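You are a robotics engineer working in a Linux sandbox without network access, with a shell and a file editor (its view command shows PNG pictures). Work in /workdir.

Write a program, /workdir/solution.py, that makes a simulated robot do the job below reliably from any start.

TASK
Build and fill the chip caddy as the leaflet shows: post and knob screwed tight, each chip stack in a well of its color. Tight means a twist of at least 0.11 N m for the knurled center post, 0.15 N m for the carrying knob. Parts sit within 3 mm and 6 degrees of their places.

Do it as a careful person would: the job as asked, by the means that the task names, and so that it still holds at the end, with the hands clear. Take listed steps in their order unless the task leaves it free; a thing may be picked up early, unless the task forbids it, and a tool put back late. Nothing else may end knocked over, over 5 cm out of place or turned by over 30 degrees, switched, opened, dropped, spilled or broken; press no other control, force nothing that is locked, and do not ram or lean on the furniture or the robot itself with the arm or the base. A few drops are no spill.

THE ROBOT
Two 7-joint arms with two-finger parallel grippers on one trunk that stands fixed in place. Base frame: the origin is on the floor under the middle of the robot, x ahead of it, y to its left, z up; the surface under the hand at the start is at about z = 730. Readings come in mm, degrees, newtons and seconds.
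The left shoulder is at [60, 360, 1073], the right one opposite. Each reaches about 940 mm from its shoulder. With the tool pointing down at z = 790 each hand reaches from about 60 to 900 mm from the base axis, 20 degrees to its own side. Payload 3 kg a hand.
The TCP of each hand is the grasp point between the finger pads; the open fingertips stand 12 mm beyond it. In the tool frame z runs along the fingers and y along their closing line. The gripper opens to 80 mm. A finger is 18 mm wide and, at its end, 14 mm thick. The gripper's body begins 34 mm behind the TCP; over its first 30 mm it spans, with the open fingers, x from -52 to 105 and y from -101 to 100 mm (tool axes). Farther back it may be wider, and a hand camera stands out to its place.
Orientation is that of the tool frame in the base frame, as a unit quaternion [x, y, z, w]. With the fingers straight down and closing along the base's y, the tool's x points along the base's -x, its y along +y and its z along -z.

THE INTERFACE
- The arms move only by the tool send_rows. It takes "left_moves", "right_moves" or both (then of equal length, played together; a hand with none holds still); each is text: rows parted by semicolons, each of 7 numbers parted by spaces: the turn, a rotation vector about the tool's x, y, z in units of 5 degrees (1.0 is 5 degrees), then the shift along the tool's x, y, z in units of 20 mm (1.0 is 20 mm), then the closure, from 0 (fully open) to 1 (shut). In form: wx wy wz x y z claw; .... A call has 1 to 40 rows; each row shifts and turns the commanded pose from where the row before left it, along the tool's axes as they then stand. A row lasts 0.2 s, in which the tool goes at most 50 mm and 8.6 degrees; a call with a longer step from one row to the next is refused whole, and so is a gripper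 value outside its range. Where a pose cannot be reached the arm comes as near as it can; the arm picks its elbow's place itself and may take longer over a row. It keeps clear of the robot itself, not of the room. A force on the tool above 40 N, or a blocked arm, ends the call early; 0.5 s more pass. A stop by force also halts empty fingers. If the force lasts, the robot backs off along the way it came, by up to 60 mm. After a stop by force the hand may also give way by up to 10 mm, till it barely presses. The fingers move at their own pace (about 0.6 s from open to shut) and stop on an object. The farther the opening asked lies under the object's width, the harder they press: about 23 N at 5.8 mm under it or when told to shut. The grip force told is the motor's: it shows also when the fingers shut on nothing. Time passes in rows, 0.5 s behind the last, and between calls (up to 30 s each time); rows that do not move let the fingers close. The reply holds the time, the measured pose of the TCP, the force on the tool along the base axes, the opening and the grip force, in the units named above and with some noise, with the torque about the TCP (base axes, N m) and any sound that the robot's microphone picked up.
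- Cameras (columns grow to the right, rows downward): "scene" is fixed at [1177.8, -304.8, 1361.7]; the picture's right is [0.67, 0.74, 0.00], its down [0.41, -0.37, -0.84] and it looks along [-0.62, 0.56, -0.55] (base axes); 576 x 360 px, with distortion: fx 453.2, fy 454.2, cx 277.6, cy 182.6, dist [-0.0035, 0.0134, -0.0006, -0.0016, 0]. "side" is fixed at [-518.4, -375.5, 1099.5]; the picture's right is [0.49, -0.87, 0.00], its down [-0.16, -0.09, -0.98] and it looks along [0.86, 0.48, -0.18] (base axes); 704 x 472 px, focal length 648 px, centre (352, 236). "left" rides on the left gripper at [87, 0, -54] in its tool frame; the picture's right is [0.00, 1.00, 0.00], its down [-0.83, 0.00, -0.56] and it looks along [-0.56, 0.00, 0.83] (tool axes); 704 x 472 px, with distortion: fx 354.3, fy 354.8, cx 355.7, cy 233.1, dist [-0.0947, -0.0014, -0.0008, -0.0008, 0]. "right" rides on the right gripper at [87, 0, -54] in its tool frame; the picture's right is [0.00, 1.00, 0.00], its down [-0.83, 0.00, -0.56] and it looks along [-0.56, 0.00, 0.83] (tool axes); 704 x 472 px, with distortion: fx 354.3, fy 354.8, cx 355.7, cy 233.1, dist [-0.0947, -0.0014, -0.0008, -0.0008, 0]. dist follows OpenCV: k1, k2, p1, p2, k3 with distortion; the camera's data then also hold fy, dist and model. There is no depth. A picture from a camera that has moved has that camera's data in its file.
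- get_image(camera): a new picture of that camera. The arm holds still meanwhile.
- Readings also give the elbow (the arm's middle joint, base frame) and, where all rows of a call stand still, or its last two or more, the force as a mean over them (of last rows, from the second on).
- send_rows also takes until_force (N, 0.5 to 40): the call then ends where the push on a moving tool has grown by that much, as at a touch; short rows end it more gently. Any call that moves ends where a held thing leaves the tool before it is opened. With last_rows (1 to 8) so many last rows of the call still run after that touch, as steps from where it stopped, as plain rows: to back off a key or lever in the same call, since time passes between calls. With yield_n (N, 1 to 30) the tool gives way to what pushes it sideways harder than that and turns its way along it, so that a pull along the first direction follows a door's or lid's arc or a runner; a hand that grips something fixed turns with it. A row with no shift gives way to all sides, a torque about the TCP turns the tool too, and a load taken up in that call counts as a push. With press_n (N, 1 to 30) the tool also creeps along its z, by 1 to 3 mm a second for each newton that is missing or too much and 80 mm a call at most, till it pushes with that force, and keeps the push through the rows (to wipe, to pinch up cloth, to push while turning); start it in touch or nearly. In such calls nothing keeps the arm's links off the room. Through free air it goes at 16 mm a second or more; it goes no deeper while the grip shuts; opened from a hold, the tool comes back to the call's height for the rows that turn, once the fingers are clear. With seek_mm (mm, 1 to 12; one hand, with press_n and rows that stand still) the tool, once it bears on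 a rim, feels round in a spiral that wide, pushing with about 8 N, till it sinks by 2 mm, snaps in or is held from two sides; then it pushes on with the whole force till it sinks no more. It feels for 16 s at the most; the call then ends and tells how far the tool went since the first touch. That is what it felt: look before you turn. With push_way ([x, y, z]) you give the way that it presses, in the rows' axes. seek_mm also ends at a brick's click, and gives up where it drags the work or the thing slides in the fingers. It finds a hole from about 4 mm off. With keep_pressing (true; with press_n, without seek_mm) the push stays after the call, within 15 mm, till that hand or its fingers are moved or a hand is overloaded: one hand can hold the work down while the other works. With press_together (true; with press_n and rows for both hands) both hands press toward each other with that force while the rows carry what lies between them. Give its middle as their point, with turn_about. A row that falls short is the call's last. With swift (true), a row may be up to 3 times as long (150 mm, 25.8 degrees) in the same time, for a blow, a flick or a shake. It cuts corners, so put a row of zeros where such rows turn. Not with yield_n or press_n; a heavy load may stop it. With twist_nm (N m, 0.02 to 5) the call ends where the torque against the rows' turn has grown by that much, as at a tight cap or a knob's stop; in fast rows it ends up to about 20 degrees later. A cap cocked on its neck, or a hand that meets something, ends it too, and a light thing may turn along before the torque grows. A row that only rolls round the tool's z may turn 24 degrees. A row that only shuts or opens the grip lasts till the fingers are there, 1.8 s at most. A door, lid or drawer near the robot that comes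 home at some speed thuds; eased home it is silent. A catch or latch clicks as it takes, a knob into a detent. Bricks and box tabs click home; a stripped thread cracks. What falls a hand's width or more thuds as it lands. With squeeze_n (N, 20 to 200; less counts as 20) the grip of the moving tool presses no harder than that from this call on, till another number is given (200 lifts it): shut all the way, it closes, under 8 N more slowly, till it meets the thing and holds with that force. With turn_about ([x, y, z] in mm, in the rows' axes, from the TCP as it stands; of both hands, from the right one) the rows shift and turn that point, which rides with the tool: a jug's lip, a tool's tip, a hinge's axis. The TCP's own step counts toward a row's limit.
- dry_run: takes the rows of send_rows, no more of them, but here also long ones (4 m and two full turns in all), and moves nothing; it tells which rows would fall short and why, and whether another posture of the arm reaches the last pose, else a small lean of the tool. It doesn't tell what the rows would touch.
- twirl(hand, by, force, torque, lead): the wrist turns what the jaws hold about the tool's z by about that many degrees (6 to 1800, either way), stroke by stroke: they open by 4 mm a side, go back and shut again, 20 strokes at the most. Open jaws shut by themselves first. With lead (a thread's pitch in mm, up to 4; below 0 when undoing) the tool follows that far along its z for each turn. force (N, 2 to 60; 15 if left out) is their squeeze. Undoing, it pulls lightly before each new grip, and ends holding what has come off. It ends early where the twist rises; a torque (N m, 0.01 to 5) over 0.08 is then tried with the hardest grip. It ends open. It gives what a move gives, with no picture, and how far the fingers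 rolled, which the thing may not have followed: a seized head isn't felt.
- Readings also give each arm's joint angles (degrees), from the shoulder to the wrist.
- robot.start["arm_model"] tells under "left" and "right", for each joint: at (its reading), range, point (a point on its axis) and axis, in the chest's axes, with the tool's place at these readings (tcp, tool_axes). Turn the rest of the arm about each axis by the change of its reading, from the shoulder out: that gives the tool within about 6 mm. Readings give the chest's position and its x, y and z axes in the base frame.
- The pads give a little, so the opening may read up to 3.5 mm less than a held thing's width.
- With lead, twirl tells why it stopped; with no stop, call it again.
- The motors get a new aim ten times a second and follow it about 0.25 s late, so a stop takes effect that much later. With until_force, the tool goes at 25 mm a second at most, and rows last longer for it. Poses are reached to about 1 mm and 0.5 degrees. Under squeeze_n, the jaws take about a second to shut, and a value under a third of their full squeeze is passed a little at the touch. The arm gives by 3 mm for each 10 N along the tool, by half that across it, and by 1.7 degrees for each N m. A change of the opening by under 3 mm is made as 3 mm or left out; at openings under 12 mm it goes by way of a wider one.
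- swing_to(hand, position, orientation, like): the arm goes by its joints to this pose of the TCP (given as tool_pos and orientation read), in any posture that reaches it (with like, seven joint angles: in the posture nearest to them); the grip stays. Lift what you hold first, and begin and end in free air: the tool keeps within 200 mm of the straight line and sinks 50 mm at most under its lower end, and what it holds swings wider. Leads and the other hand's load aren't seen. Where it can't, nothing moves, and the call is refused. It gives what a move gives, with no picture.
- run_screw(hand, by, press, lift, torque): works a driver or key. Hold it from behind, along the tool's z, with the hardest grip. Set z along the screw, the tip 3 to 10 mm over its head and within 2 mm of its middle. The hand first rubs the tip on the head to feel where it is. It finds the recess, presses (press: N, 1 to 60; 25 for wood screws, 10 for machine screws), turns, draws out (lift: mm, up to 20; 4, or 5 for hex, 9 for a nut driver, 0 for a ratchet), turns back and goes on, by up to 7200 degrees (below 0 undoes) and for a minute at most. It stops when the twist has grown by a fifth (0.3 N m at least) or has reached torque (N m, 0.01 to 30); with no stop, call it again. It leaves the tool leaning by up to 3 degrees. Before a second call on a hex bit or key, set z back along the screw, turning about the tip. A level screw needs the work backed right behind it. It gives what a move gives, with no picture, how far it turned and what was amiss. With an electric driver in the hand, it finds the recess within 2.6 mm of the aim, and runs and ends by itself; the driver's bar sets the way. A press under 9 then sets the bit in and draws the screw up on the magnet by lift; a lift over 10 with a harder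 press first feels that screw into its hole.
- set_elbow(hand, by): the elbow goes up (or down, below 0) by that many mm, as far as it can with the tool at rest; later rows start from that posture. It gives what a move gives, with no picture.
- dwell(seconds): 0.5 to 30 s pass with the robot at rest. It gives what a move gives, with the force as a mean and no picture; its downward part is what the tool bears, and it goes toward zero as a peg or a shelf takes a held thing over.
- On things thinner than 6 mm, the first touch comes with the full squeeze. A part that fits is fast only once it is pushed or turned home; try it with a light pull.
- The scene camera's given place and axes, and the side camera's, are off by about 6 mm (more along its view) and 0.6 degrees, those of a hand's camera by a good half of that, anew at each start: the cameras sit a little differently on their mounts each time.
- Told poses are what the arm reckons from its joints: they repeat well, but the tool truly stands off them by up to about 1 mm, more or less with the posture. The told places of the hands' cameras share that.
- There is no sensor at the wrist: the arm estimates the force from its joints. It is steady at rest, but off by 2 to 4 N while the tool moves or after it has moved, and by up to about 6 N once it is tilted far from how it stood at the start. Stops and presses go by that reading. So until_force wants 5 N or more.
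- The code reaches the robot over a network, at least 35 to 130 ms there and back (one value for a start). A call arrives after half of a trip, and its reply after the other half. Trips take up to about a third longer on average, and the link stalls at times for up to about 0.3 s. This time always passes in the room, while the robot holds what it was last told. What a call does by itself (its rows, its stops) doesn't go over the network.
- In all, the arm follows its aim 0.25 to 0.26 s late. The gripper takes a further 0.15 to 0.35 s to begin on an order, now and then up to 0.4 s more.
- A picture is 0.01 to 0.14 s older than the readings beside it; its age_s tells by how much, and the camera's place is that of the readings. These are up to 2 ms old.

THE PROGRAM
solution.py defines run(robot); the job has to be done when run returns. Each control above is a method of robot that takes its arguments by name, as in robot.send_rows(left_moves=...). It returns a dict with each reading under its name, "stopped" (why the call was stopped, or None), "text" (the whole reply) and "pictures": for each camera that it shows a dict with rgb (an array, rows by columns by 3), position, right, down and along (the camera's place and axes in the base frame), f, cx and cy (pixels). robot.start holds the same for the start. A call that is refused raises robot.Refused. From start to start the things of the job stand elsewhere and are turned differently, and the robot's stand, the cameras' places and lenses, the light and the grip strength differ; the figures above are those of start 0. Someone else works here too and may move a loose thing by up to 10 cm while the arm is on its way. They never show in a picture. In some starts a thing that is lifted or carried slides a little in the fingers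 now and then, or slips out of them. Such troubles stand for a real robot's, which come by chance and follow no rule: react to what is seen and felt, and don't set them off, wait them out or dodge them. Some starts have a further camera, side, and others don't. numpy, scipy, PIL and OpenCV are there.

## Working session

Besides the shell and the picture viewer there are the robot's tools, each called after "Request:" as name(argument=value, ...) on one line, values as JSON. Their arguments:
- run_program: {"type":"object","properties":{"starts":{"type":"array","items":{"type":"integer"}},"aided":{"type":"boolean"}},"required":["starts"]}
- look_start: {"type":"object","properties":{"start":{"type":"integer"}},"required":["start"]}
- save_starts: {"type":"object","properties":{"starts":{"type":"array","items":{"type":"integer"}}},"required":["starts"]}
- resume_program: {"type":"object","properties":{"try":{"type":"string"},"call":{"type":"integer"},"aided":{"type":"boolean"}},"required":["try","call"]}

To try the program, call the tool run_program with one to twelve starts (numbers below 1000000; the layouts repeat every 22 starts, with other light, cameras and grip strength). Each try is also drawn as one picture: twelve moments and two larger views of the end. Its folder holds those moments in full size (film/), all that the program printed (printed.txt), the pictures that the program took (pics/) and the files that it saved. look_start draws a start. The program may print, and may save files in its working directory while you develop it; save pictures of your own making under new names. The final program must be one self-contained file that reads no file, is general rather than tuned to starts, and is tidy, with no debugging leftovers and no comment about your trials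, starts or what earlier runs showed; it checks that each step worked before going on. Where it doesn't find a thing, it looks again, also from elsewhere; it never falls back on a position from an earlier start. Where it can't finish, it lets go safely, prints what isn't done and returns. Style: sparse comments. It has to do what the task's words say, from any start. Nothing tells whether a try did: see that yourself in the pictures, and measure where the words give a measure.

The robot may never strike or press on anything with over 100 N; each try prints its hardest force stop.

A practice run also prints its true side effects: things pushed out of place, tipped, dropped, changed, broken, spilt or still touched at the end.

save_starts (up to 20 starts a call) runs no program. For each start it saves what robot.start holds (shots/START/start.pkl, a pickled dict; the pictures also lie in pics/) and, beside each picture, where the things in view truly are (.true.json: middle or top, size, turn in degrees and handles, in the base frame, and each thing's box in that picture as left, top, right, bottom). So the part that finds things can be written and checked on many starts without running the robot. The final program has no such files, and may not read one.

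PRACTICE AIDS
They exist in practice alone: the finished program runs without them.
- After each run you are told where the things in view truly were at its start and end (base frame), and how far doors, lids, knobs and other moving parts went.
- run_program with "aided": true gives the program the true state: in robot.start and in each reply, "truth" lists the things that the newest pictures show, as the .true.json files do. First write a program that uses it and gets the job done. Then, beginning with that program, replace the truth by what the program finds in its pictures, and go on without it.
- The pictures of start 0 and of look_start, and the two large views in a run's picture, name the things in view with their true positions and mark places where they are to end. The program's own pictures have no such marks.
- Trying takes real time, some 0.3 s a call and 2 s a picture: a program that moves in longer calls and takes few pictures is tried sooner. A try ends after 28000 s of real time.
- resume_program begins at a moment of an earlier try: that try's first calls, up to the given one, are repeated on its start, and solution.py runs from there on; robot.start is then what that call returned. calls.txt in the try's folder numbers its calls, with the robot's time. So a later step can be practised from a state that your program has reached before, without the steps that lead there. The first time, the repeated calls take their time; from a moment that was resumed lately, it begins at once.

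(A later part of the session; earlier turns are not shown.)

Request:
run_program(starts=[54,57,82,114,67,77])

```text
start 54: the program ran to its end; ended at 1045 s after 583 calls; force stops 0; side effects: none; picture: runs/042_start54/film.png
truly, at the start (base frame, mm): caddy base middle [588.0, 205.0, 755.0], turned 0.0 degrees; brass pillar middle [713.0, 20.0, 764.0], turned 108.0 degrees; brass pillar middle [607.0, 33.0, 764.0], turned 104.0 degrees; brass pillar middle [638.0, -62.0, 737.0], turned -10.0 degrees; brass pillar middle [508.0, -44.0, 755.0], turned 21.0 degrees; guide plate middle [370.0, 77.0, 751.0], turned 0.0 degrees; white chip stack middle [824.0, 221.0, 780.0], turned 0.0 degrees; red chip stack middle [751.0, 293.0, 780.0], turned 47.0 degrees; green chip stack middle [824.0, 77.0, 780.0], turned 94.0 degrees; blue chip stack middle [751.0, 149.0, 780.0], turned 141.0 degrees; white chip stack middle [751.0, 77.0, 780.0], turned -172.0 degrees; red chip stack middle [849.0, 159.0, 780.0], turned -85.0 degrees; green chip stack middle [751.0, 221.0, 780.0], turned -78.0 degrees; blue chip stack middle [824.0, 293.0, 780.0], turned -31.0 degrees; purple card deck middle [362.0, 229.0, 783.0], turned 13.0 degrees; purple card deck middle [411.0, 270.0, 783.0], turned 0.0 degrees
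truly, at the end (base frame, mm): caddy base middle [591.0, 204.0, 755.0], turned 1.0 degrees; brass pillar middle [678.0, 242.0, 778.0], turned 77.0 degrees; brass pillar middle [554.0, 292.0, 778.0], turned -165.0 degrees; brass pillar middle [504.0, 167.0, 778.0], turned -143.0 degrees; brass pillar middle [629.0, 117.0, 778.0], turned -24.0 degrees; guide plate middle [591.0, 205.0, 808.0], turned 0.0 degrees; white chip stack middle [514.0, 204.0, 792.0], turned 15.0 degrees; red chip stack middle [646.0, 260.0, 792.0], turned 62.0 degrees; green chip stack middle [591.0, 282.0, 792.0], turned 34.0 degrees; blue chip stack middle [647.0, 150.0, 792.0], turned -174.0 degrees; white chip stack middle [669.0, 206.0, 792.0], turned -96.0 degrees; red chip stack middle [537.0, 149.0, 792.0], turned 155.0 degrees; green chip stack middle [592.0, 126.0, 792.0], turned -168.0 degrees; blue chip stack middle [535.0, 260.0, 792.0], turned -120.0 degrees; purple card deck middle [592.0, 175.0, 795.0], turned 1.0 degrees; purple card deck middle [592.0, 234.0, 795.0], turned -179.0 degrees
The post is tight at 0.19 N m.
The knob is tight at 0.36 N m.

start 57: the program ran to its end; ended at 1205 s after 661 calls; force stops 0; side effects: none; picture: runs/042_start57/film.png
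truly, at the start (base frame, mm): caddy base middle [588.0, 205.0, 755.0], turned 0.0 degrees; brass pillar middle [604.0, -42.0, 755.0], turned -136.0 degrees; brass pillar middle [635.0, 38.0, 764.0], turned -77.0 degrees; brass pillar middle [688.0, -44.0, 755.0], turned 13.0 degrees; brass pillar middle [593.0, 45.0, 746.0], turned 157.0 degrees; guide plate middle [370.0, 77.0, 751.0], turned 0.0 degrees; white chip stack middle [824.0, 221.0, 780.0], turned 0.0 degrees; red chip stack middle [751.0, 293.0, 780.0], turned 47.0 degrees; green chip stack middle [824.0, 77.0, 780.0], turned 94.0 degrees; blue chip stack middle [751.0, 149.0, 780.0], turned 141.0 degrees; white chip stack middle [751.0, 77.0, 780.0], turned -172.0 degrees; red chip stack middle [851.0, 150.0, 780.0], turned 64.0 degrees; green chip stack middle [751.0, 221.0, 780.0], turned -78.0 degrees; blue chip stack middle [824.0, 293.0, 780.0], turned -31.0 degrees; purple card deck middle [313.0, 270.0, 783.0], turned 0.0 degrees; purple card deck middle [312.0, 229.0, 783.0], turned 12.0 degrees
truly, at the end (base frame, mm): caddy base middle [589.0, 205.0, 755.0], turned 0.0 degrees; brass pillar middle [625.0, 117.0, 778.0], turned -75.0 degrees; brass pillar middle [553.0, 293.0, 778.0], turned -76.0 degrees; brass pillar middle [677.0, 241.0, 778.0], turned -2.0 degrees; brass pillar middle [501.0, 170.0, 778.0], turned -53.0 degrees; guide plate middle [589.0, 205.0, 808.0], turned 180.0 degrees; white chip stack middle [667.0, 204.0, 792.0], turned -150.0 degrees; red chip stack middle [645.0, 260.0, 792.0], turned 76.0 degrees; green chip stack middle [589.0, 127.0, 792.0], turned 169.0 degrees; blue chip stack middle [534.0, 261.0, 792.0], turned 0.0 degrees; white chip stack middle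 [512.0, 206.0, 792.0], turned -98.0 degrees; red chip stack middle [533.0, 150.0, 792.0], turned 139.0 degrees; green chip stack middle [589.0, 283.0, 792.0], turned 13.0 degrees; blue chip stack middle [644.0, 149.0, 792.0], turned -61.0 degrees; purple card deck middle [589.0, 235.0, 795.0], turned 0.0 degrees; purple card deck middle [589.0, 175.0, 795.0], turned 0.0 degrees
The post is tight at 0.33 N m.
Setback: the deck slipped out of the hand.
The knob is tight at 0.29 N m.

start 82: the program ran to its end; ended at 1459 s after 814 calls; force stops 0; side effects: none; picture: runs/042_start82/film.png
truly, at the start (base frame, mm): caddy base middle [588.0, 305.0, 755.0], turned 0.0 degrees; brass pillar middle [533.0, 131.0, 764.0], turned -163.0 degrees; brass pillar middle [750.0, 108.0, 764.0], turned -162.0 degrees; brass pillar middle [747.0, 38.0, 737.0], turned -180.0 degrees; brass pillar middle [540.0, 75.0, 764.0], turned -110.0 degrees; guide plate middle [370.0, 177.0, 751.0], turned 0.0 degrees; white chip stack middle [824.0, 321.0, 780.0], turned 0.0 degrees; red chip stack middle [751.0, 393.0, 780.0], turned 47.0 degrees; green chip stack middle [824.0, 177.0, 780.0], turned 94.0 degrees; blue chip stack middle [751.0, 249.0, 780.0], turned 141.0 degrees; white chip stack middle [751.0, 177.0, 780.0], turned -172.0 degrees; red chip stack middle [824.0, 249.0, 780.0], turned -125.0 degrees; green chip stack middle [751.0, 321.0, 780.0], turned -78.0 degrees; blue chip stack middle [847.0, 385.0, 780.0], turned -52.0 degrees; purple card deck middle [347.0, 402.0, 783.0], turned 178.0 degrees; purple card deck middle [411.0, 370.0, 783.0], turned 0.0 degrees
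truly, at the end (base frame, mm): caddy base middle [589.0, 304.0, 755.0], turned 0.0 degrees; brass pillar middle [677.0, 340.0, 778.0], turned 137.0 degrees; brass pillar middle [552.0, 392.0, 778.0], turned 3.0 degrees; brass pillar middle [501.0, 268.0, 778.0], turned -53.0 degrees; brass pillar middle [625.0, 216.0, 778.0], turned -170.0 degrees; guide plate middle [589.0, 304.0, 808.0], turned 180.0 degrees; white chip stack middle [511.0, 304.0, 792.0], turned -60.0 degrees; red chip stack middle [644.0, 360.0, 792.0], turned 152.0 degrees; green chip stack middle [590.0, 382.0, 792.0], turned 108.0 degrees; blue chip stack middle [644.0, 248.0, 792.0], turned 51.0 degrees; white chip stack middle [666.0, 304.0, 792.0], turned -142.0 degrees; red chip stack middle [533.0, 250.0, 792.0], turned -174.0 degrees; green chip stack middle [590.0, 226.0, 792.0], turned 175.0 degrees; blue chip stack middle [534.0, 359.0, 792.0], turned -158.0 degrees; purple card deck middle [589.0, 274.0, 795.0], turned -180.0 degrees; purple card deck middle [589.0, 333.0, 795.0], turned 180.0 degrees
Setback: there is no clear way for the left hand.
Setback: the post did not stay where it was put.
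The post is tight at 0.22 N m.
Setback: the green stack slipped out of the hand.
The knob is tight at 0.44 N m.

start 114: the program ran to its end; ended at 1335 s after 736 calls; force stops 0; side effects: none; picture: runs/042_start114/film.png
truly, at the start (base frame, mm): caddy base middle [583.0, 196.0, 755.0], turned 0.0 degrees; brass pillar middle [545.0, -42.0, 764.0], turned -65.0 degrees; brass pillar middle [691.0, -59.0, 739.0], turned 80.0 degrees; brass pillar middle [863.0, -1.0, 755.0], turned -57.0 degrees; brass pillar middle [581.0, 24.0, 764.0], turned -101.0 degrees; guide plate middle [366.0, 66.0, 751.0], turned 0.0 degrees; white chip stack middle [819.0, 214.0, 780.0], turned 0.0 degrees; red chip stack middle [745.0, 285.0, 780.0], turned 47.0 degrees; green chip stack middle [796.0, 56.0, 780.0], turned -41.0 degrees; blue chip stack middle [746.0, 141.0, 780.0], turned 141.0 degrees; white chip stack middle [746.0, -6.0, 780.0], turned -176.0 degrees; red chip stack middle [917.0, 132.0, 750.0], turned 85.0 degrees; green chip stack middle [746.0, 213.0, 780.0], turned -78.0 degrees; blue chip stack middle [828.0, 304.0, 780.0], turned 128.0 degrees; purple card deck middle [307.0, 258.0, 783.0], turned 0.0 degrees; purple card deck middle [405.0, 259.0, 783.0], turned 0.0 degrees
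truly, at the end (base frame, mm): caddy base middle [584.0, 195.0, 755.0], turned 0.0 degrees; brass pillar middle [671.0, 232.0, 778.0], turned -36.0 degrees; brass pillar middle [621.0, 107.0, 778.0], turned 13.0 degrees; brass pillar middle [497.0, 157.0, 778.0], turned -27.0 degrees; brass pillar middle [547.0, 282.0, 778.0], turned -145.0 degrees; guide plate middle [585.0, 194.0, 808.0], turned -180.0 degrees; white chip stack middle [507.0, 194.0, 792.0], turned -75.0 degrees; red chip stack middle [640.0, 250.0, 792.0], turned 167.0 degrees; green chip stack middle [585.0, 273.0, 792.0], turned -41.0 degrees; blue chip stack middle [641.0, 140.0, 792.0], turned 156.0 degrees; white chip stack middle [663.0, 196.0, 792.0], turned -101.0 degrees; red chip stack middle [529.0, 138.0, 792.0], turned 142.0 degrees; green chip stack middle [586.0, 116.0, 792.0], turned -77.0 degrees; blue chip stack middle [529.0, 249.0, 792.0], turned 143.0 degrees; purple card deck middle [585.0, 165.0, 795.0], turned 0.0 degrees; purple card deck middle [584.0, 224.0, 795.0], turned -179.0 degrees
Setback: there is no clear way for the right hand.
The post is tight at 0.26 N m.
Setback: the plate slipped out of the hand.
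The knob is tight at 0.28 N m.

start 67: the program ran to its end; ended at 1082 s after 618 calls; force stops 0; side effects: none; picture: runs/042_start67/film.png
truly, at the start (base frame, mm): caddy base middle [588.0, 205.0, 755.0], turned 0.0 degrees; brass pillar middle [676.0, -31.0, 764.0], turned -48.0 degrees; brass pillar middle [540.0, -23.0, 764.0], turned -44.0 degrees; brass pillar middle [673.0, 7.0, 764.0], turned -137.0 degrees; brass pillar middle [717.0, -30.0, 746.0], turned -176.0 degrees; guide plate middle [370.0, 77.0, 751.0], turned 0.0 degrees; white chip stack middle [824.0, 221.0, 780.0], turned 0.0 degrees; red chip stack middle [751.0, 293.0, 780.0], turned 47.0 degrees; green chip stack middle [843.0, 81.0, 780.0], turned 14.0 degrees; blue chip stack middle [751.0, 149.0, 780.0], turned 141.0 degrees; white chip stack middle [751.0, 77.0, 780.0], turned -172.0 degrees; red chip stack middle [824.0, 149.0, 780.0], turned -125.0 degrees; green chip stack middle [751.0, 221.0, 780.0], turned -78.0 degrees; blue chip stack middle [824.0, 293.0, 780.0], turned -31.0 degrees; purple card deck middle [313.0, 270.0, 783.0], turned 0.0 degrees; purple card deck middle [333.0, 222.0, 783.0], turned -39.0 degrees
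truly, at the end (base frame, mm): caddy base middle [589.0, 205.0, 755.0], turned 3.0 degrees; brass pillar middle [630.0, 119.0, 778.0], turned 27.0 degrees; brass pillar middle [548.0, 290.0, 778.0], turned 31.0 degrees; brass pillar middle [674.0, 246.0, 778.0], turned -46.0 degrees; brass pillar middle [503.0, 164.0, 778.0], turned 46.0 degrees; guide plate middle [589.0, 204.0, 808.0], turned 3.0 degrees; white chip stack middle [667.0, 209.0, 792.0], turned 15.0 degrees; red chip stack middle [641.0, 263.0, 792.0], turned -178.0 degrees; green chip stack middle [585.0, 282.0, 792.0], turned 74.0 degrees; blue chip stack middle [532.0, 257.0, 792.0], turned 141.0 degrees; white chip stack middle [512.0, 201.0, 792.0], turned -156.0 degrees; red chip stack middle [536.0, 148.0, 792.0], turned -140.0 degrees; green chip stack middle [593.0, 126.0, 792.0], turned -168.0 degrees; blue chip stack middle [647.0, 153.0, 792.0], turned -61.0 degrees; purple card deck middle [591.0, 175.0, 795.0], turned 3.0 degrees; purple card deck middle [588.0, 233.0, 795.0], turned 3.0 degrees
The post is tight at 0.33 N m.
The knob is tight at 0.30 N m.

start 77: the program ran to its end; ended at 1611 s after 935 calls; force stops 0; side effects: none; picture: runs/042_start77/film.png
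truly, at the start (base frame, mm): caddy base middle [588.0, 205.0, 755.0], turned 0.0 degrees; brass pillar middle [535.0, 17.0, 764.0], turned 96.0 degrees; brass pillar middle [651.0, -61.0, 737.0], turned -178.0 degrees; brass pillar middle [584.0, -12.0, 764.0], turned 12.0 degrees; brass pillar middle [727.0, 26.0, 764.0], turned 66.0 degrees; guide plate middle [370.0, 77.0, 751.0], turned 0.0 degrees; white chip stack middle [824.0, 221.0, 780.0], turned 0.0 degrees; red chip stack middle [751.0, 293.0, 780.0], turned 47.0 degrees; green chip stack middle [839.0, 71.0, 780.0], turned -132.0 degrees; blue chip stack middle [751.0, 149.0, 780.0], turned 141.0 degrees; white chip stack middle [751.0, 77.0, 780.0], turned -172.0 degrees; red chip stack middle [824.0, 149.0, 780.0], turned -125.0 degrees; green chip stack middle [751.0, 221.0, 780.0], turned -78.0 degrees; blue chip stack middle [925.0, 313.0, 749.0], turned 88.0 degrees; purple card deck middle [313.0, 270.0, 783.0], turned 0.0 degrees; purple card deck middle [411.0, 270.0, 783.0], turned 0.0 degrees
truly, at the end (base frame, mm): caddy base middle [561.0, 231.0, 755.0], turned 5.0 degrees; brass pillar middle [604.0, 146.0, 778.0], turned 134.0 degrees; brass pillar middle [477.0, 187.0, 778.0], turned 68.0 degrees; brass pillar middle [646.0, 274.0, 778.0], turned 162.0 degrees; brass pillar middle [518.0, 315.0, 778.0], turned -98.0 degrees; guide plate middle [561.0, 230.0, 808.0], turned -175.0 degrees; white chip stack middle [484.0, 224.0, 792.0], turned 120.0 degrees; red chip stack middle [611.0, 290.0, 792.0], turned 76.0 degrees; green chip stack middle [568.0, 153.0, 792.0], turned 3.0 degrees; blue chip stack middle [502.0, 280.0, 792.0], turned -114.0 degrees; white chip stack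 middle [640.0, 237.0, 792.0], turned 113.0 degrees; red chip stack middle [510.0, 171.0, 792.0], turned -95.0 degrees; green chip stack middle [555.0, 308.0, 792.0], turned -93.0 degrees; blue chip stack middle [621.0, 179.0, 792.0], turned -75.0 degrees; purple card deck middle [564.0, 201.0, 795.0], turned 5.0 degrees; purple card deck middle [559.0, 260.0, 795.0], turned -175.0 degrees
Setback: the caddy is no longer where it was.
The post is tight at 0.27 N m.
Setback: the white stack slipped out of the hand.
The knob is tight at 0.32 N m.
```

```bash
cd /workdir && for s in 54 57 82 114 67 77; do echo "== $s"; grep -E "^(TROUBLE|SURVEY|   LOWER)" runs/042_start$s/log.txt | grep -vE "LOWER True off=\[[^]]*\] \[[^ ]*\]$" | cut -c1-210; done
```

```text
== 54
SURVEY 50 missing [] seated 1
   LOWER True off=[-0.1 -0.5  6.1] [13.3  5.8]
   LOWER True off=[-0.6  0.1  0.1] [10.1  9.6 10.1  9.9  0.1]
   LOWER True off=[-0.3 -0.8  0.3] [10.1  9.9 10.2  9.9  9.9  0.3]
   LOWER True off=[0.5 0.5 9.4] [11.2  9.4]
== 57
SURVEY 50 missing [] seated 1
   LOWER True off=[-0.3  0.2  6.1] [13.1  6.1]
   LOWER True off=[-0.   0.3 -0.1] [ 5.8  5.5 -0.1]
   LOWER True off=[-0.6 -0.3  1.2] [7.6 8.7 8.5 8.4 1.2]
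TROUBLE the deck slipped out of the hand [('advance', 1918), ('take', 1806), ('rise', 675), ('go', 659), ('move', 654), ('send', 640), ('call', 633)]
SURVEY 347 missing [] seated 8
   LOWER True off=[-0.3  1.2  0.4] [10.  10.1  9.8  0.4]
   LOWER True off=[-1.  -0.6  8.8] [12.8  7.3]
== 82
SURVEY 50 missing [] seated 1
TROUBLE there is no clear way for the left hand [('advance', 1919), ('put', 1824), ('travel', 1578)]
TROUBLE the post did not stay where it was put [('advance', 1919), ('put', 1839), ('confirm', 1874)]
SURVEY 185 missing [] seated 1
   LOWER True off=[0.1 0.3 5.5] [12.1  6.4]
TROUBLE the green stack slipped out of the hand [('advance', 1919), ('put', 1824), ('travel', 1575), ('go', 659), ('move', 654), ('send', 640), ('call', 633)]
SURVEY 581 missing [] seated 13
   LOWER True off=[-0.   0.6 -0.1] [50.5  9.9  9.7 -0.1]
   LOWER True off=[0.1 1.2 0.1] [9.6 9.9 0.1]
   LOWER True off=[1.  1.5 8.7] [12.  11.2 10.7  8. ]
== 114
SURVEY 50 missing [] seated 1
TROUBLE there is no clear way for the right hand [('advance', 1919), ('put', 1824), ('travel', 1578)]
   LOWER True off=[-0.2  0.3  6. ] [13.1  5.9]
   LOWER True off=[-0.1  0.2 -0.4] [ 5.8  6.1  6.4 -0.4]
   LOWER True off=[2.4 0.5 0.6] [ 8.4  8.6  5.9  5.7  5.6  5.6  5.7  5.8  5.8 -2. ]
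TROUBLE the plate slipped out of the hand [('advance', 1918), ('take', 1806), ('rise', 675), ('go', 659), ('move', 654), ('send', 640), ('call', 633)]
SURVEY 338 missing [] seated 6
   LOWER True off=[ 0.9 -0.2 -1. ] [ 8.8 -1. ]
   LOWER True off=[0.4 0.2 0.6] [10.1  0.6]
   LOWER True off=[0.2 0.3 0.9] [51.3  0.9]
   LOWER True off=[ 0.7  0.1 -0.4] [ 9.4 -0.4]
   LOWER True off=[0.5 0.8 0.6] [10.3 10.3  0.6]
   LOWER True off=[-0.1  1.4  0.5] [ 9.9 10.4  9.9  0.5]
   LOWER True off=[1.  0.8 0.3] [9.5 0.3]
   LOWER True off=[0.5 0.1 9.8] [13.3  7.8]
== 67
SURVEY 50 missing [] seated 1
   LOWER True off=[ 0.7 -0.6  5.7] [12.4  6.3]
   LOWER True off=[ 0.1  0.3 -0. ] [ 9.7  9.7 10.1 -0. ]
   LOWER True off=[-0.7 -0.8  0.7] [10.6 10.8 10.6 10.6 10.6  0.7]
   LOWER True off=[-1.5  0.1  0.3] [10.2  9.9 10.3 10.2  0.3]
   LOWER True off=[0.6 0.4 0.7] [9.4 0.7]
   LOWER True off=[-0.3  0.6  9.8] [12.2  8.9]
== 77
SURVEY 50 missing [] seated 1
TROUBLE the caddy is no longer where it was [('advance', 1919), ('put', 1829)]
SURVEY 181 missing [] seated 1
   LOWER True off=[ 0.1 -0.9  6.3] [13.1  6.2]
   LOWER True off=[-0.8 -0.3 -0.9] [ 5.6  5.8  6.7  6.9 -0.8]
   LOWER True off=[-0.8 -0.3  0.5] [ 9.5 10.3 10.1 10.2  0.5]
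TROUBLE the white stack slipped out of the hand [('advance', 1919), ('put', 1824), ('travel', 1575), ('go', 659), ('move', 654), ('send', 640), ('call', 633)]
SURVEY 660 missing [] seated 11
   LOWER True off=[-0.3  0.   0.6] [10.  10.2  9.6  0.6]
   LOWER True off=[ 0.8 -0.1 -0.9] [ 8.7 -0.9]
   LOWER True off=[0.8 0.5 7.1] [10.6  7.8]
```

View /workdir/runs/042_start77/film.png

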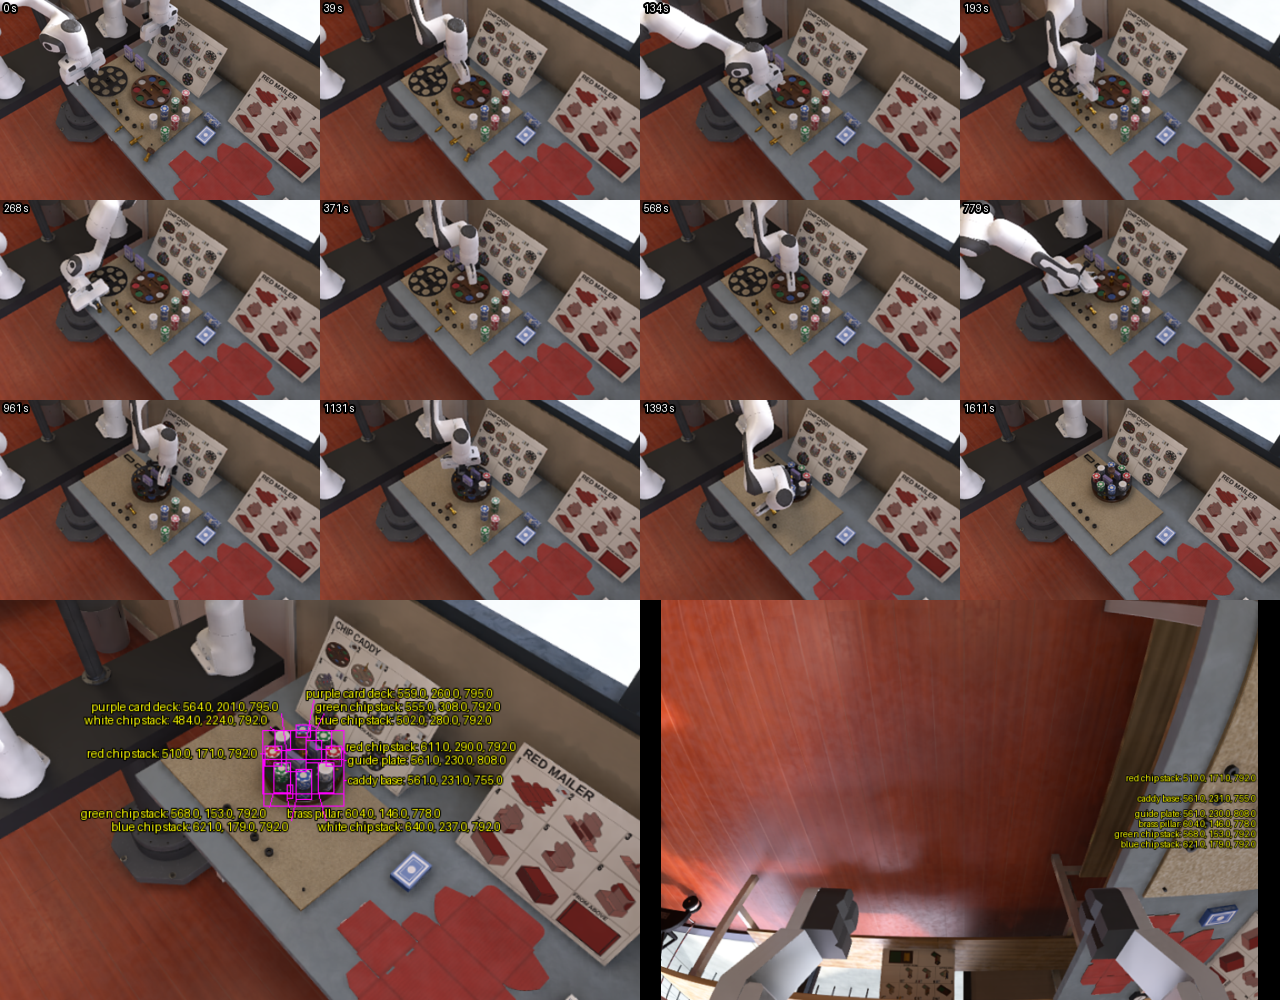

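```bash
cd /workdir && cat dev/lg.sh; W=190 dev/lg.sh 042_start77 50 140 | cut -c1-200
```

```text
#!/bin/bash
# lg.sh RUN [from] [to]: compact log
awk -v a=${2:-0} -v b=${3:-99999} '{ if ($1 ~ /^[0-9]+$/) n=$1; if (n>=a && n<=b) print }' /workdir/runs/$1*/log.txt | grep -v " pic$" | sed -e 's/stopped in row \([0-9]*\) ([a-z]* hand): /STOP\1 /' -e 's/the force on the tool changed by as much.*(/touch (/' -e "s/{'until_force': 6}/U/" -e 's/send_ //' -e 's/  */ /g' | cut -c1-${W:-170}
 seated post False q0.11 col0.09 c=[588.4 205.3 803.7] tilt5.0 moved=[0.5 0.2 9.4] 5.0deg err=
SURVEY 50 missing [] seated 1
CHECKPOINT 50 clock 179
TAKE knob [857.6 -44.1 751.9] tilt70 right cost15.6 lean-70 h54 tilts 21/10 -> spot [608. 48. 755.9]
 51 r swing n0 t92 p=[848.2 -27.7 855.2] e=[ 344 -207 1121] q=[ 33 68 -18 52 17 42 -82] F=[-0.6, -2.3, 0.3] w=80.0/0.0 (20s)
 52 r n1 t93 p=[849.9 -27.7 838.9] F=[-0.8, 0.4, -0.4] w=80.0/0.2 (1s)
 there knob True q0.77 col0.86 c=[856.7 -43.9 752.2] tilt69.1 moved=[-0.9 0.2 0.3] 0.8deg err=
 54 r n1 t94 p=[847. -27.4 838.2] F=[-0.3, 1.2, -0.1] w=47.0/0.1 (1s)
 55 r n20 U t99 p=[847.6 -27.7 767.1] F=[-0.2, 0.6, -0.1] w=47.0/0.0 (4s)
 56 r n1 t100 p=[847.7 -27.6 767.2] F=[-0.3, 0.4, -0.1] w=36.6/26.2 (3s)
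 57 r n4 t102 p=[847.3 -27.3 802. ] e=[ 351 -212 1084] q=[ 31 74 -16 47 17 40 -82] F=[0.0, 0.9, 0.5] w=36.6/26.1 (2s)
 load knob True q0.86 col0.60 c=[855.8 -44. 786.8] tilt69.3 moved=[-0.5 -0.4 -0.2] 0.2deg err=
 59 r n6 t104 p=[847.8 -27.8 880.8] e=[ 343 -212 1138] q=[ 32 64 -16 53 15 43 -82] F=[-0.3, 0.8, -0.2] w=36.6/26.3 (2s)
 60 r swing n0 t106 p=[586.8 48.4 881.2] e=[ 271 -253 1297] q=[ 20 33 20 106 -27 38 -122] F=[0.3, -0.6, -1.4] w=36.6/26.0 (4s)
 61 r n7 t108 p=[587.8 47.7 793.3] e=[ 302 -233 1253] q=[ 23 42 16 104 -33 30 -118] F=[-0.7, 0.0, 0.3] w=36.6/26.1 (2s)
 load knob True q0.89 col0.77 c=[608.8 46.7 780.8] tilt80.7 moved=[ 0.3 -0.6 -0.7] 0.3deg err=
 63 r n1 t110 p=[587.1 48.1 791.4] F=[-0.4, -0.3, 1.3] w=36.6/26.7 (2s)
 64 r n21 U t114 p=[588.1 48.3 767.7] F=[0.0, -0.8, -0.4] w=36.6/26.3 STOP17 touch (5s)
 touch -0.2
 65 r n1 t115 p=[588.4 47.9 767.7] F=[-0.7, -1.2, 0.2] w=42.6/0.0 (3s)
 66 r n5 t116 p=[588.9 48. 837.2] e=[ 290 -246 1275] q=[ 20 38 19 105 -30 34 -121] F=[0.6, 0.2, 0.2] w=42.6/0.0 (3s)
 67 r n1 t117 p=[588.9 48. 837.3] F=[0.5, 0.1, 0.5] w=79.6/0.2 (1s)
 there knob True q0.79 col0.85 c=[609.9 50. 756.2] tilt79.4 moved=[1.2 1.9 0.5] 2.9deg err=
CHECKPOINT 68 clock 240
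TAKE post [756.2 -35.2 742.4] tilt90 left cost8.3 lean-70 h12 tilts 20/20 -> spot [524. 72. 751.5]
 69 r n1 t134 p=[588.5 48.4 856.2] F=[-3.0, 0.3, -1.4] w=79.6/0.1 (12s)
 70 r swing n0 t137 p=[ 380.1 -450.1 1099.9] e=[ -40 -222 1352] q=[-43 -44 23 151 17 72 -31] F=[0.4, -0.8, 1.4] w=79.6/0.0 (4s)
 71 l swing n0 t141 p=[754.7 -56.6 880.6] e=[ 332 203 1162] q=[ 32 60 -8 56 30 59 100] F=[0.5, 0.1, 0.5] w=80.0/0.0 (4s)
 72 l n3 t142 p=[754.5 -57.1 818.6] e=[ 339 200 1128] q=[32 66 -7 54 30 55 99] F=[0.0, 0.9, 0.9] w=80.0/0.0 (1s)
 there post True q0.77 col0.92 c=[755.8 -34.9 740.1] tilt87.2 moved=[-0.4 0.3 -2.4] 2.8deg err=
 74 l n1 t144 p=[754.5 -55.5 815.3] F=[-0.7, 0.9, 0.5] w=33.6/0.1 (1s)
 75 l n20 U t148 p=[754.5 -56.4 744.2] F=[-0.4, -0.1, 0.7] w=33.6/0.0 (4s)
 76 l n1 t149 p=[754.6 -56.4 744.4] F=[0.1, -0.4, 1.2] w=23.2/26.3 (2s)
 77 l n4 t151 p=[753.9 -56.3 780.4] e=[ 341 196 1097] q=[ 32 71 -8 50 28 55 100] F=[0.3, -0.1, -1.7] w=23.2/26.0 (4s)
 load post True q0.80 col0.93 c=[755.1 -34.3 776. ] tilt87.2 moved=[-0. 0.5 -0.1] 0.1deg err=
 79 l n6 t153 p=[754.7 -56.2 855. ] e=[ 334 198 1146] q=[ 33 63 -9 54 27 59 102] F=[-0.7, 0.5, -0.9] w=23.2/25.8 (3s)
 80 l swing n0 t156 p=[523.9 50.7 855.4] e=[ 209 251 1342] q=[ 38 20 -5 130 45 26 83] F=[-0.2, 0.2, -0.9] w=23.2/26.1 (7s)
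 81 l n6 t158 p=[523.5 50.6 781.2] e=[ 251 229 1303] q=[ 34 30 0 126 55 20 73] F=[0.0, 0.7, -0.9] w=23.2/26.1 (4s)
 load post True q0.79 col0.92 c=[522.9 71.9 776.4] tilt90.1 moved=[0.1 0.3 0.5] 0.1deg err=
 83 l n1 t159 p=[525.4 51.2 781. ] F=[-0.2, 0.6, -1.3] w=23.2/25.7 (2s)
 84 l n22 U t164 p=[525.3 50.6 753.7] F=[0.6, 1.2, 0.0] w=23.2/26.1 STOP21 touch (9s)
 touch -2.8
 85 l n1 t165 p=[525.3 50.7 753.7] F=[0.7, 0.5, 0.4] w=29.2/0.0 (4s)
 86 l n5 t166 p=[524.8 50.7 823.1] e=[ 226 238 1326] q=[ 38 25 -5 128 50 24 79] F=[0.5, 0.5, -0.1] w=29.2/0.1 (2s)
 87 l n1 t168 p=[524.8 50.6 823.2] F=[0.6, 0.5, 0.0] w=79.9/0.0 (1s)
 there post True q0.77 col0.95 c=[524.9 71.3 748.7] tilt89.0 moved=[ 0.5 -0.1 0. ] 1.1deg err=
CHECKPOINT 88 clock 328
TAKE post [524.9 71.3 748.7] tilt89 left cost5.3 lean-76 h25 tilts 13/14 -> spot [524. 72. 751.5]
 89 l n2 t182 p=[524. 50.6 855.6] e=[ 208 249 1342] q=[ 40 20 -7 129 45 27 84] F=[-0.8, 0.4, 0.2] w=79.9/0.1 (10s)
 90 l swing n0 t183 p=[524.9 62.4 856. ] e=[ 196 234 1342] q=[ 51 20 -18 130 38 29 90] F=[0.1, 0.1, 0.1] w=79.9/0.2 (2s)
 91 l n2 t184 p=[524.2 63.3 823.9] e=[ 211 220 1327] q=[ 49 25 -16 128 42 26 87] F=[0.6, -0.9, 0.9] w=79.9/0.1 (1s)
 there post True q0.76 col0.95 c=[525. 71.3 748.6] tilt89.0 moved=[ 0. -0. -0.1] 0.1deg err=
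 93 l n1 t186 p=[525.6 61.9 823.8] F=[0.4, -0.9, 0.6] w=33.0/0.1 (1s)
 94 l n20 U t190 p=[525.6 62.4 753.1] F=[-0.8, -0.3, 0.7] w=33.0/0.1 (4s)
 95 l n1 t191 p=[525.4 62.4 753.3] F=[-1.4, -0.3, 1.4] w=22.9/26.0 (3s)
 96 l n4 t193 p=[526. 62.8 787.3] e=[ 230 207 1306] q=[ 46 30 -12 126 46 23 83] F=[-0.4, 0.0, -1.1] w=22.9/25.9 (2s)
 load post True q0.83 col0.92 c=[525.4 71.5 783.3] tilt89.2 moved=[-0.1 -0.1 0.7] 0.1deg err=
 98 l n9 t196 p=[525.6 63.4 910.6] e=[ 173 262 1363] q=[ 53 13 -22 130 29 34 98] F=[-0.9, 0.5, -2.1] w=22.9/26.0 (3s)
 99 l swing n0 t202 p=[597. 97.6 961.7] e=[ 243 359 1343] q=[ -20 23 49 114 -21 52 -129] F=[0.6, -0.5, -1.0] w=22.9/25.7 (8s)
 100 l swing n0 t203 p=[529.8 65.9 910.4] e=[ 252 411 1332] q=[ -37 29 66 132 -49 29 -160] F=[1.6, -0.6, -1.6] w=22.9/25.3 (3s)
 101 l n10 t206 p=[530.5 66. 781.5] e=[ 323 384 1265] q=[ -17 42 41 126 -71 20 -145] F=[0.3, 0.9, -1.1] w=22.9/26.4 (4s)
 load post True q0.78 col0.92 c=[524.2 71.9 775.5] tilt90.4 moved=[ 0.3 0.7 -2.1] 0.1deg err=
 103 l n1 t207 p=[529.5 66.2 781.3] F=[0.4, 0.8, -1.1] w=22.9/25.6 (1s)
 104 l n1 t208 p=[530.2 67.1 781.9] F=[0.1, 0.7, -1.5] w=22.9/25.8 (1s)
 105 l n22 U t212 p=[530.2 67.8 755.6] F=[0.1, 1.4, 0.4] w=22.9/26.2 STOP20 touch (6s)
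 touch -1.8
 106 l n1 t214 p=[530.1 67.8 755.6] F=[0.4, 0.9, -0.2] w=28.9/0.1 (2s)
 107 l n5 t215 p=[529.9 68.1 825.3] e=[ 299 393 1293] q=[ -23 37 48 130 -62 22 -150] F=[0.2, 0.9, 0.6] w=28.9/0.1 (2s)
 108 l n1 t217 p=[529.8 68.2 825.7] F=[0.0, 0.8, 0.5] w=79.6/0.0 (3s)
 there post True q0.71 col0.95 c=[523.7 73.8 751.5] tilt90.0 moved=[-0.2 1. 1.9] 0.3deg err=
CHECKPOINT 109 clock 402
TAKE post [523.7 73.8 751.5] tilt90 left cost7.4 lean75 h47 tilts 15/75 -> seat [587.9 205.1 794.3]
 110 l n4 t226 p=[530.4 68.3 910.3] e=[ 250 409 1334] q=[ -37 29 65 133 -47 29 -162] F=[-1.1, 1.1, 0.6] w=79.6/0.1 (6s)
 111 l swing n0 t228 p=[597. 98.3 961.5] e=[ 244 360 1343] q=[ -20 23 49 114 -22 52 -129] F=[0.2, -0.6, 0.5] w=79.6/0.1 (1s)
 112 l swing n0 t231 p=[514.3 83.2 910.8] e=[ 147 261 1372] q=[ 71 10 -38 140 28 19 -35] F=[-0.1, 0.0, 0.2] w=79.6/0.0 (4s)
 113 l n4 t232 p=[513.9 84. 824.6] e=[ 188 207 1332] q=[ 59 24 -22 135 53 12 -56] F=[1.1, 0.3, 0.6] w=79.6/0.1 (1s)
 there post True q0.85 col0.82 c=[524.2 74.1 751.5] tilt90.0 moved=[0.4 0.3 0. ] 0.0deg err=
 115 l n1 t234 p=[514.9 82.4 824.8] F=[0.9, 0.7, 0.9] w=17.6/0.2 (1s)
 116 l n20 U t239 p=[514.5 83.1 754.7] F=[0.1, 0.2, 0.9] w=17.6/0.0 (4s)
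 117 l n1 t240 p=[514.5 83.1 754.7] F=[0.4, -0.3, 0.5] w=7.4/25.9 (2s)
 118 l n4 t241 p=[514.6 83.2 789.6] e=[ 211 195 1311] q=[ 53 29 -14 132 62 9 -64] F=[-0.5, 0.7, -2.2] w=7.4/26.1 (3s)
 load post True q0.61 col0.33 c=[523.5 74.1 786.7] tilt89.9 moved=[-0.7 -0.1 0.4] 0.0deg err=
 120 l n20 t246 p=[ 516. 82.9 1061.2] e=[ 113 377 1395] q=[ 74 -11 -42 134 -6 39 -10] F=[1.0, -0.2, -2.0] w=7.4/25.9 (6s)
 121 l swing n0 t251 p=[ 585.2 203.4 1060.3] e=[ 79 264 1385] q=[-47 -15 74 139 -95 46 -43] F=[0.8, 1.9, 1.2] w=7.4/26.1 (6s)
 122 l n16 t254 p=[584.8 203.3 844.6] e=[ 149 109 1262] q=[-95 -45 126 132 -98 38 -10] F=[0.8, 2.4, 0.9] w=7.4/26.3 (5s)
 load post True q0.75 col0.71 c=[587.5 205.3 832.4] tilt1.2 moved=[-0.4 0.8 1. ] 0.8deg err=
 caddy base False q0.04 col0.19 c=[587.9 205.1 756.3] tilt0.0 moved=[0. 0. 0.] 0.0deg err=
 caddy base False q0.08 col0.19 c=[587.9 205.1 756.3] tilt0.0 moved=[0. 0. 0.] 0.0deg err=
TROUBLE the caddy is no longer where it was [('advance', 1919), ('put', 1829)]
 124 l n8 t257 p=[585.3 203.8 950.8] e=[ 118 181 1340] q=[-84 -27 112 138 -98 42 -25] F=[0.9, 1.1, 0.4] w=7.4/26.2 (4s)
 125 l swing n0 t260 p=[496.3 -72.1 950.6] e=[ 247 275 1327] q=[ 5 28 54 129 -120 75 -41] F=[1.1, 1.5, 0.4] w=7.4/25.7 (5s)
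 126 l n11 t263 p=[496.6 -72.1 800.8] e=[ 316 230 1228] q=[ 16 50 42 122 -133 86 -33] F=[0.3, 2.1, 0.2] w=7.4/26.1 (3s)
 load post True q0.87 col0.71 c=[499.5 -71.6 788.7] tilt0.1 moved=[-0.9 1.1 -0.2] 0.0deg err=
 128 l n1 t264 p=[496.1 -70.9 800.5] F=[0.5, 2.0, 0.1] w=7.4/26.3 (1s)
 129 l n22 U t268 p=[495.6 -70.5 778.6] F=[0.7, 1.6, 1.3] w=7.4/26.2 STOP17 touch (4s)
 touch 2.0
 130 l n1 t270 p=[495.6 -70.5 778.6] F=[0.7, 1.3, 1.7] w=13.4/0.1 (2s)
 131 l n5 t271 p=[495.3 -70.7 848.5] e=[ 298 244 1264] q=[ 13 43 45 126 -129 83 -35] F=[0.2, 2.0, 2.2] w=13.4/0.0 (1s)
 132 l n1 t273 p=[495.3 -70.8 848.8] F=[0.3, 2.1, 2.3] w=79.7/0.1 (1s)
 there post True q0.82 col0.95 c=[498.8 -70.3 766.1] tilt4.2 moved=[-0.6 0.8 -1.2] 4.2deg err=
 134 l n6 t275 p=[496.3 -71. 929.4] e=[ 257 269 1317] q=[ 8 31 52 129 -122 77 -39] F=[-0.2, 1.4, 0.7] w=79.7/0.0 (2s)
 135 l swing n0 t278 p=[ 396.3 305.3 1034. ] e=[ 34 392 1397] q=[ 24 -21 -13 143 -4 79 15] F=[-0.6, 0.9, 1.0] w=79.7/0.1 (3s)
 137 l swing n0 t280 p=[ 396.1 177.3 1033.9] e=[ 74 368 1399] q=[ 36 -13 -10 136 4 78 26] F=[-0.1, 0.2, 1.4] w=79.7/0.0 (1s)
 139 l swing n0 t283 p=[ 396.3 46.8 1034.7] e=[ 116 308 1391] q=[ -5 -2 43 123 11 78 35] F=[0.7, 0.4, 0.1] w=79.7/0.0 (2s)
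```

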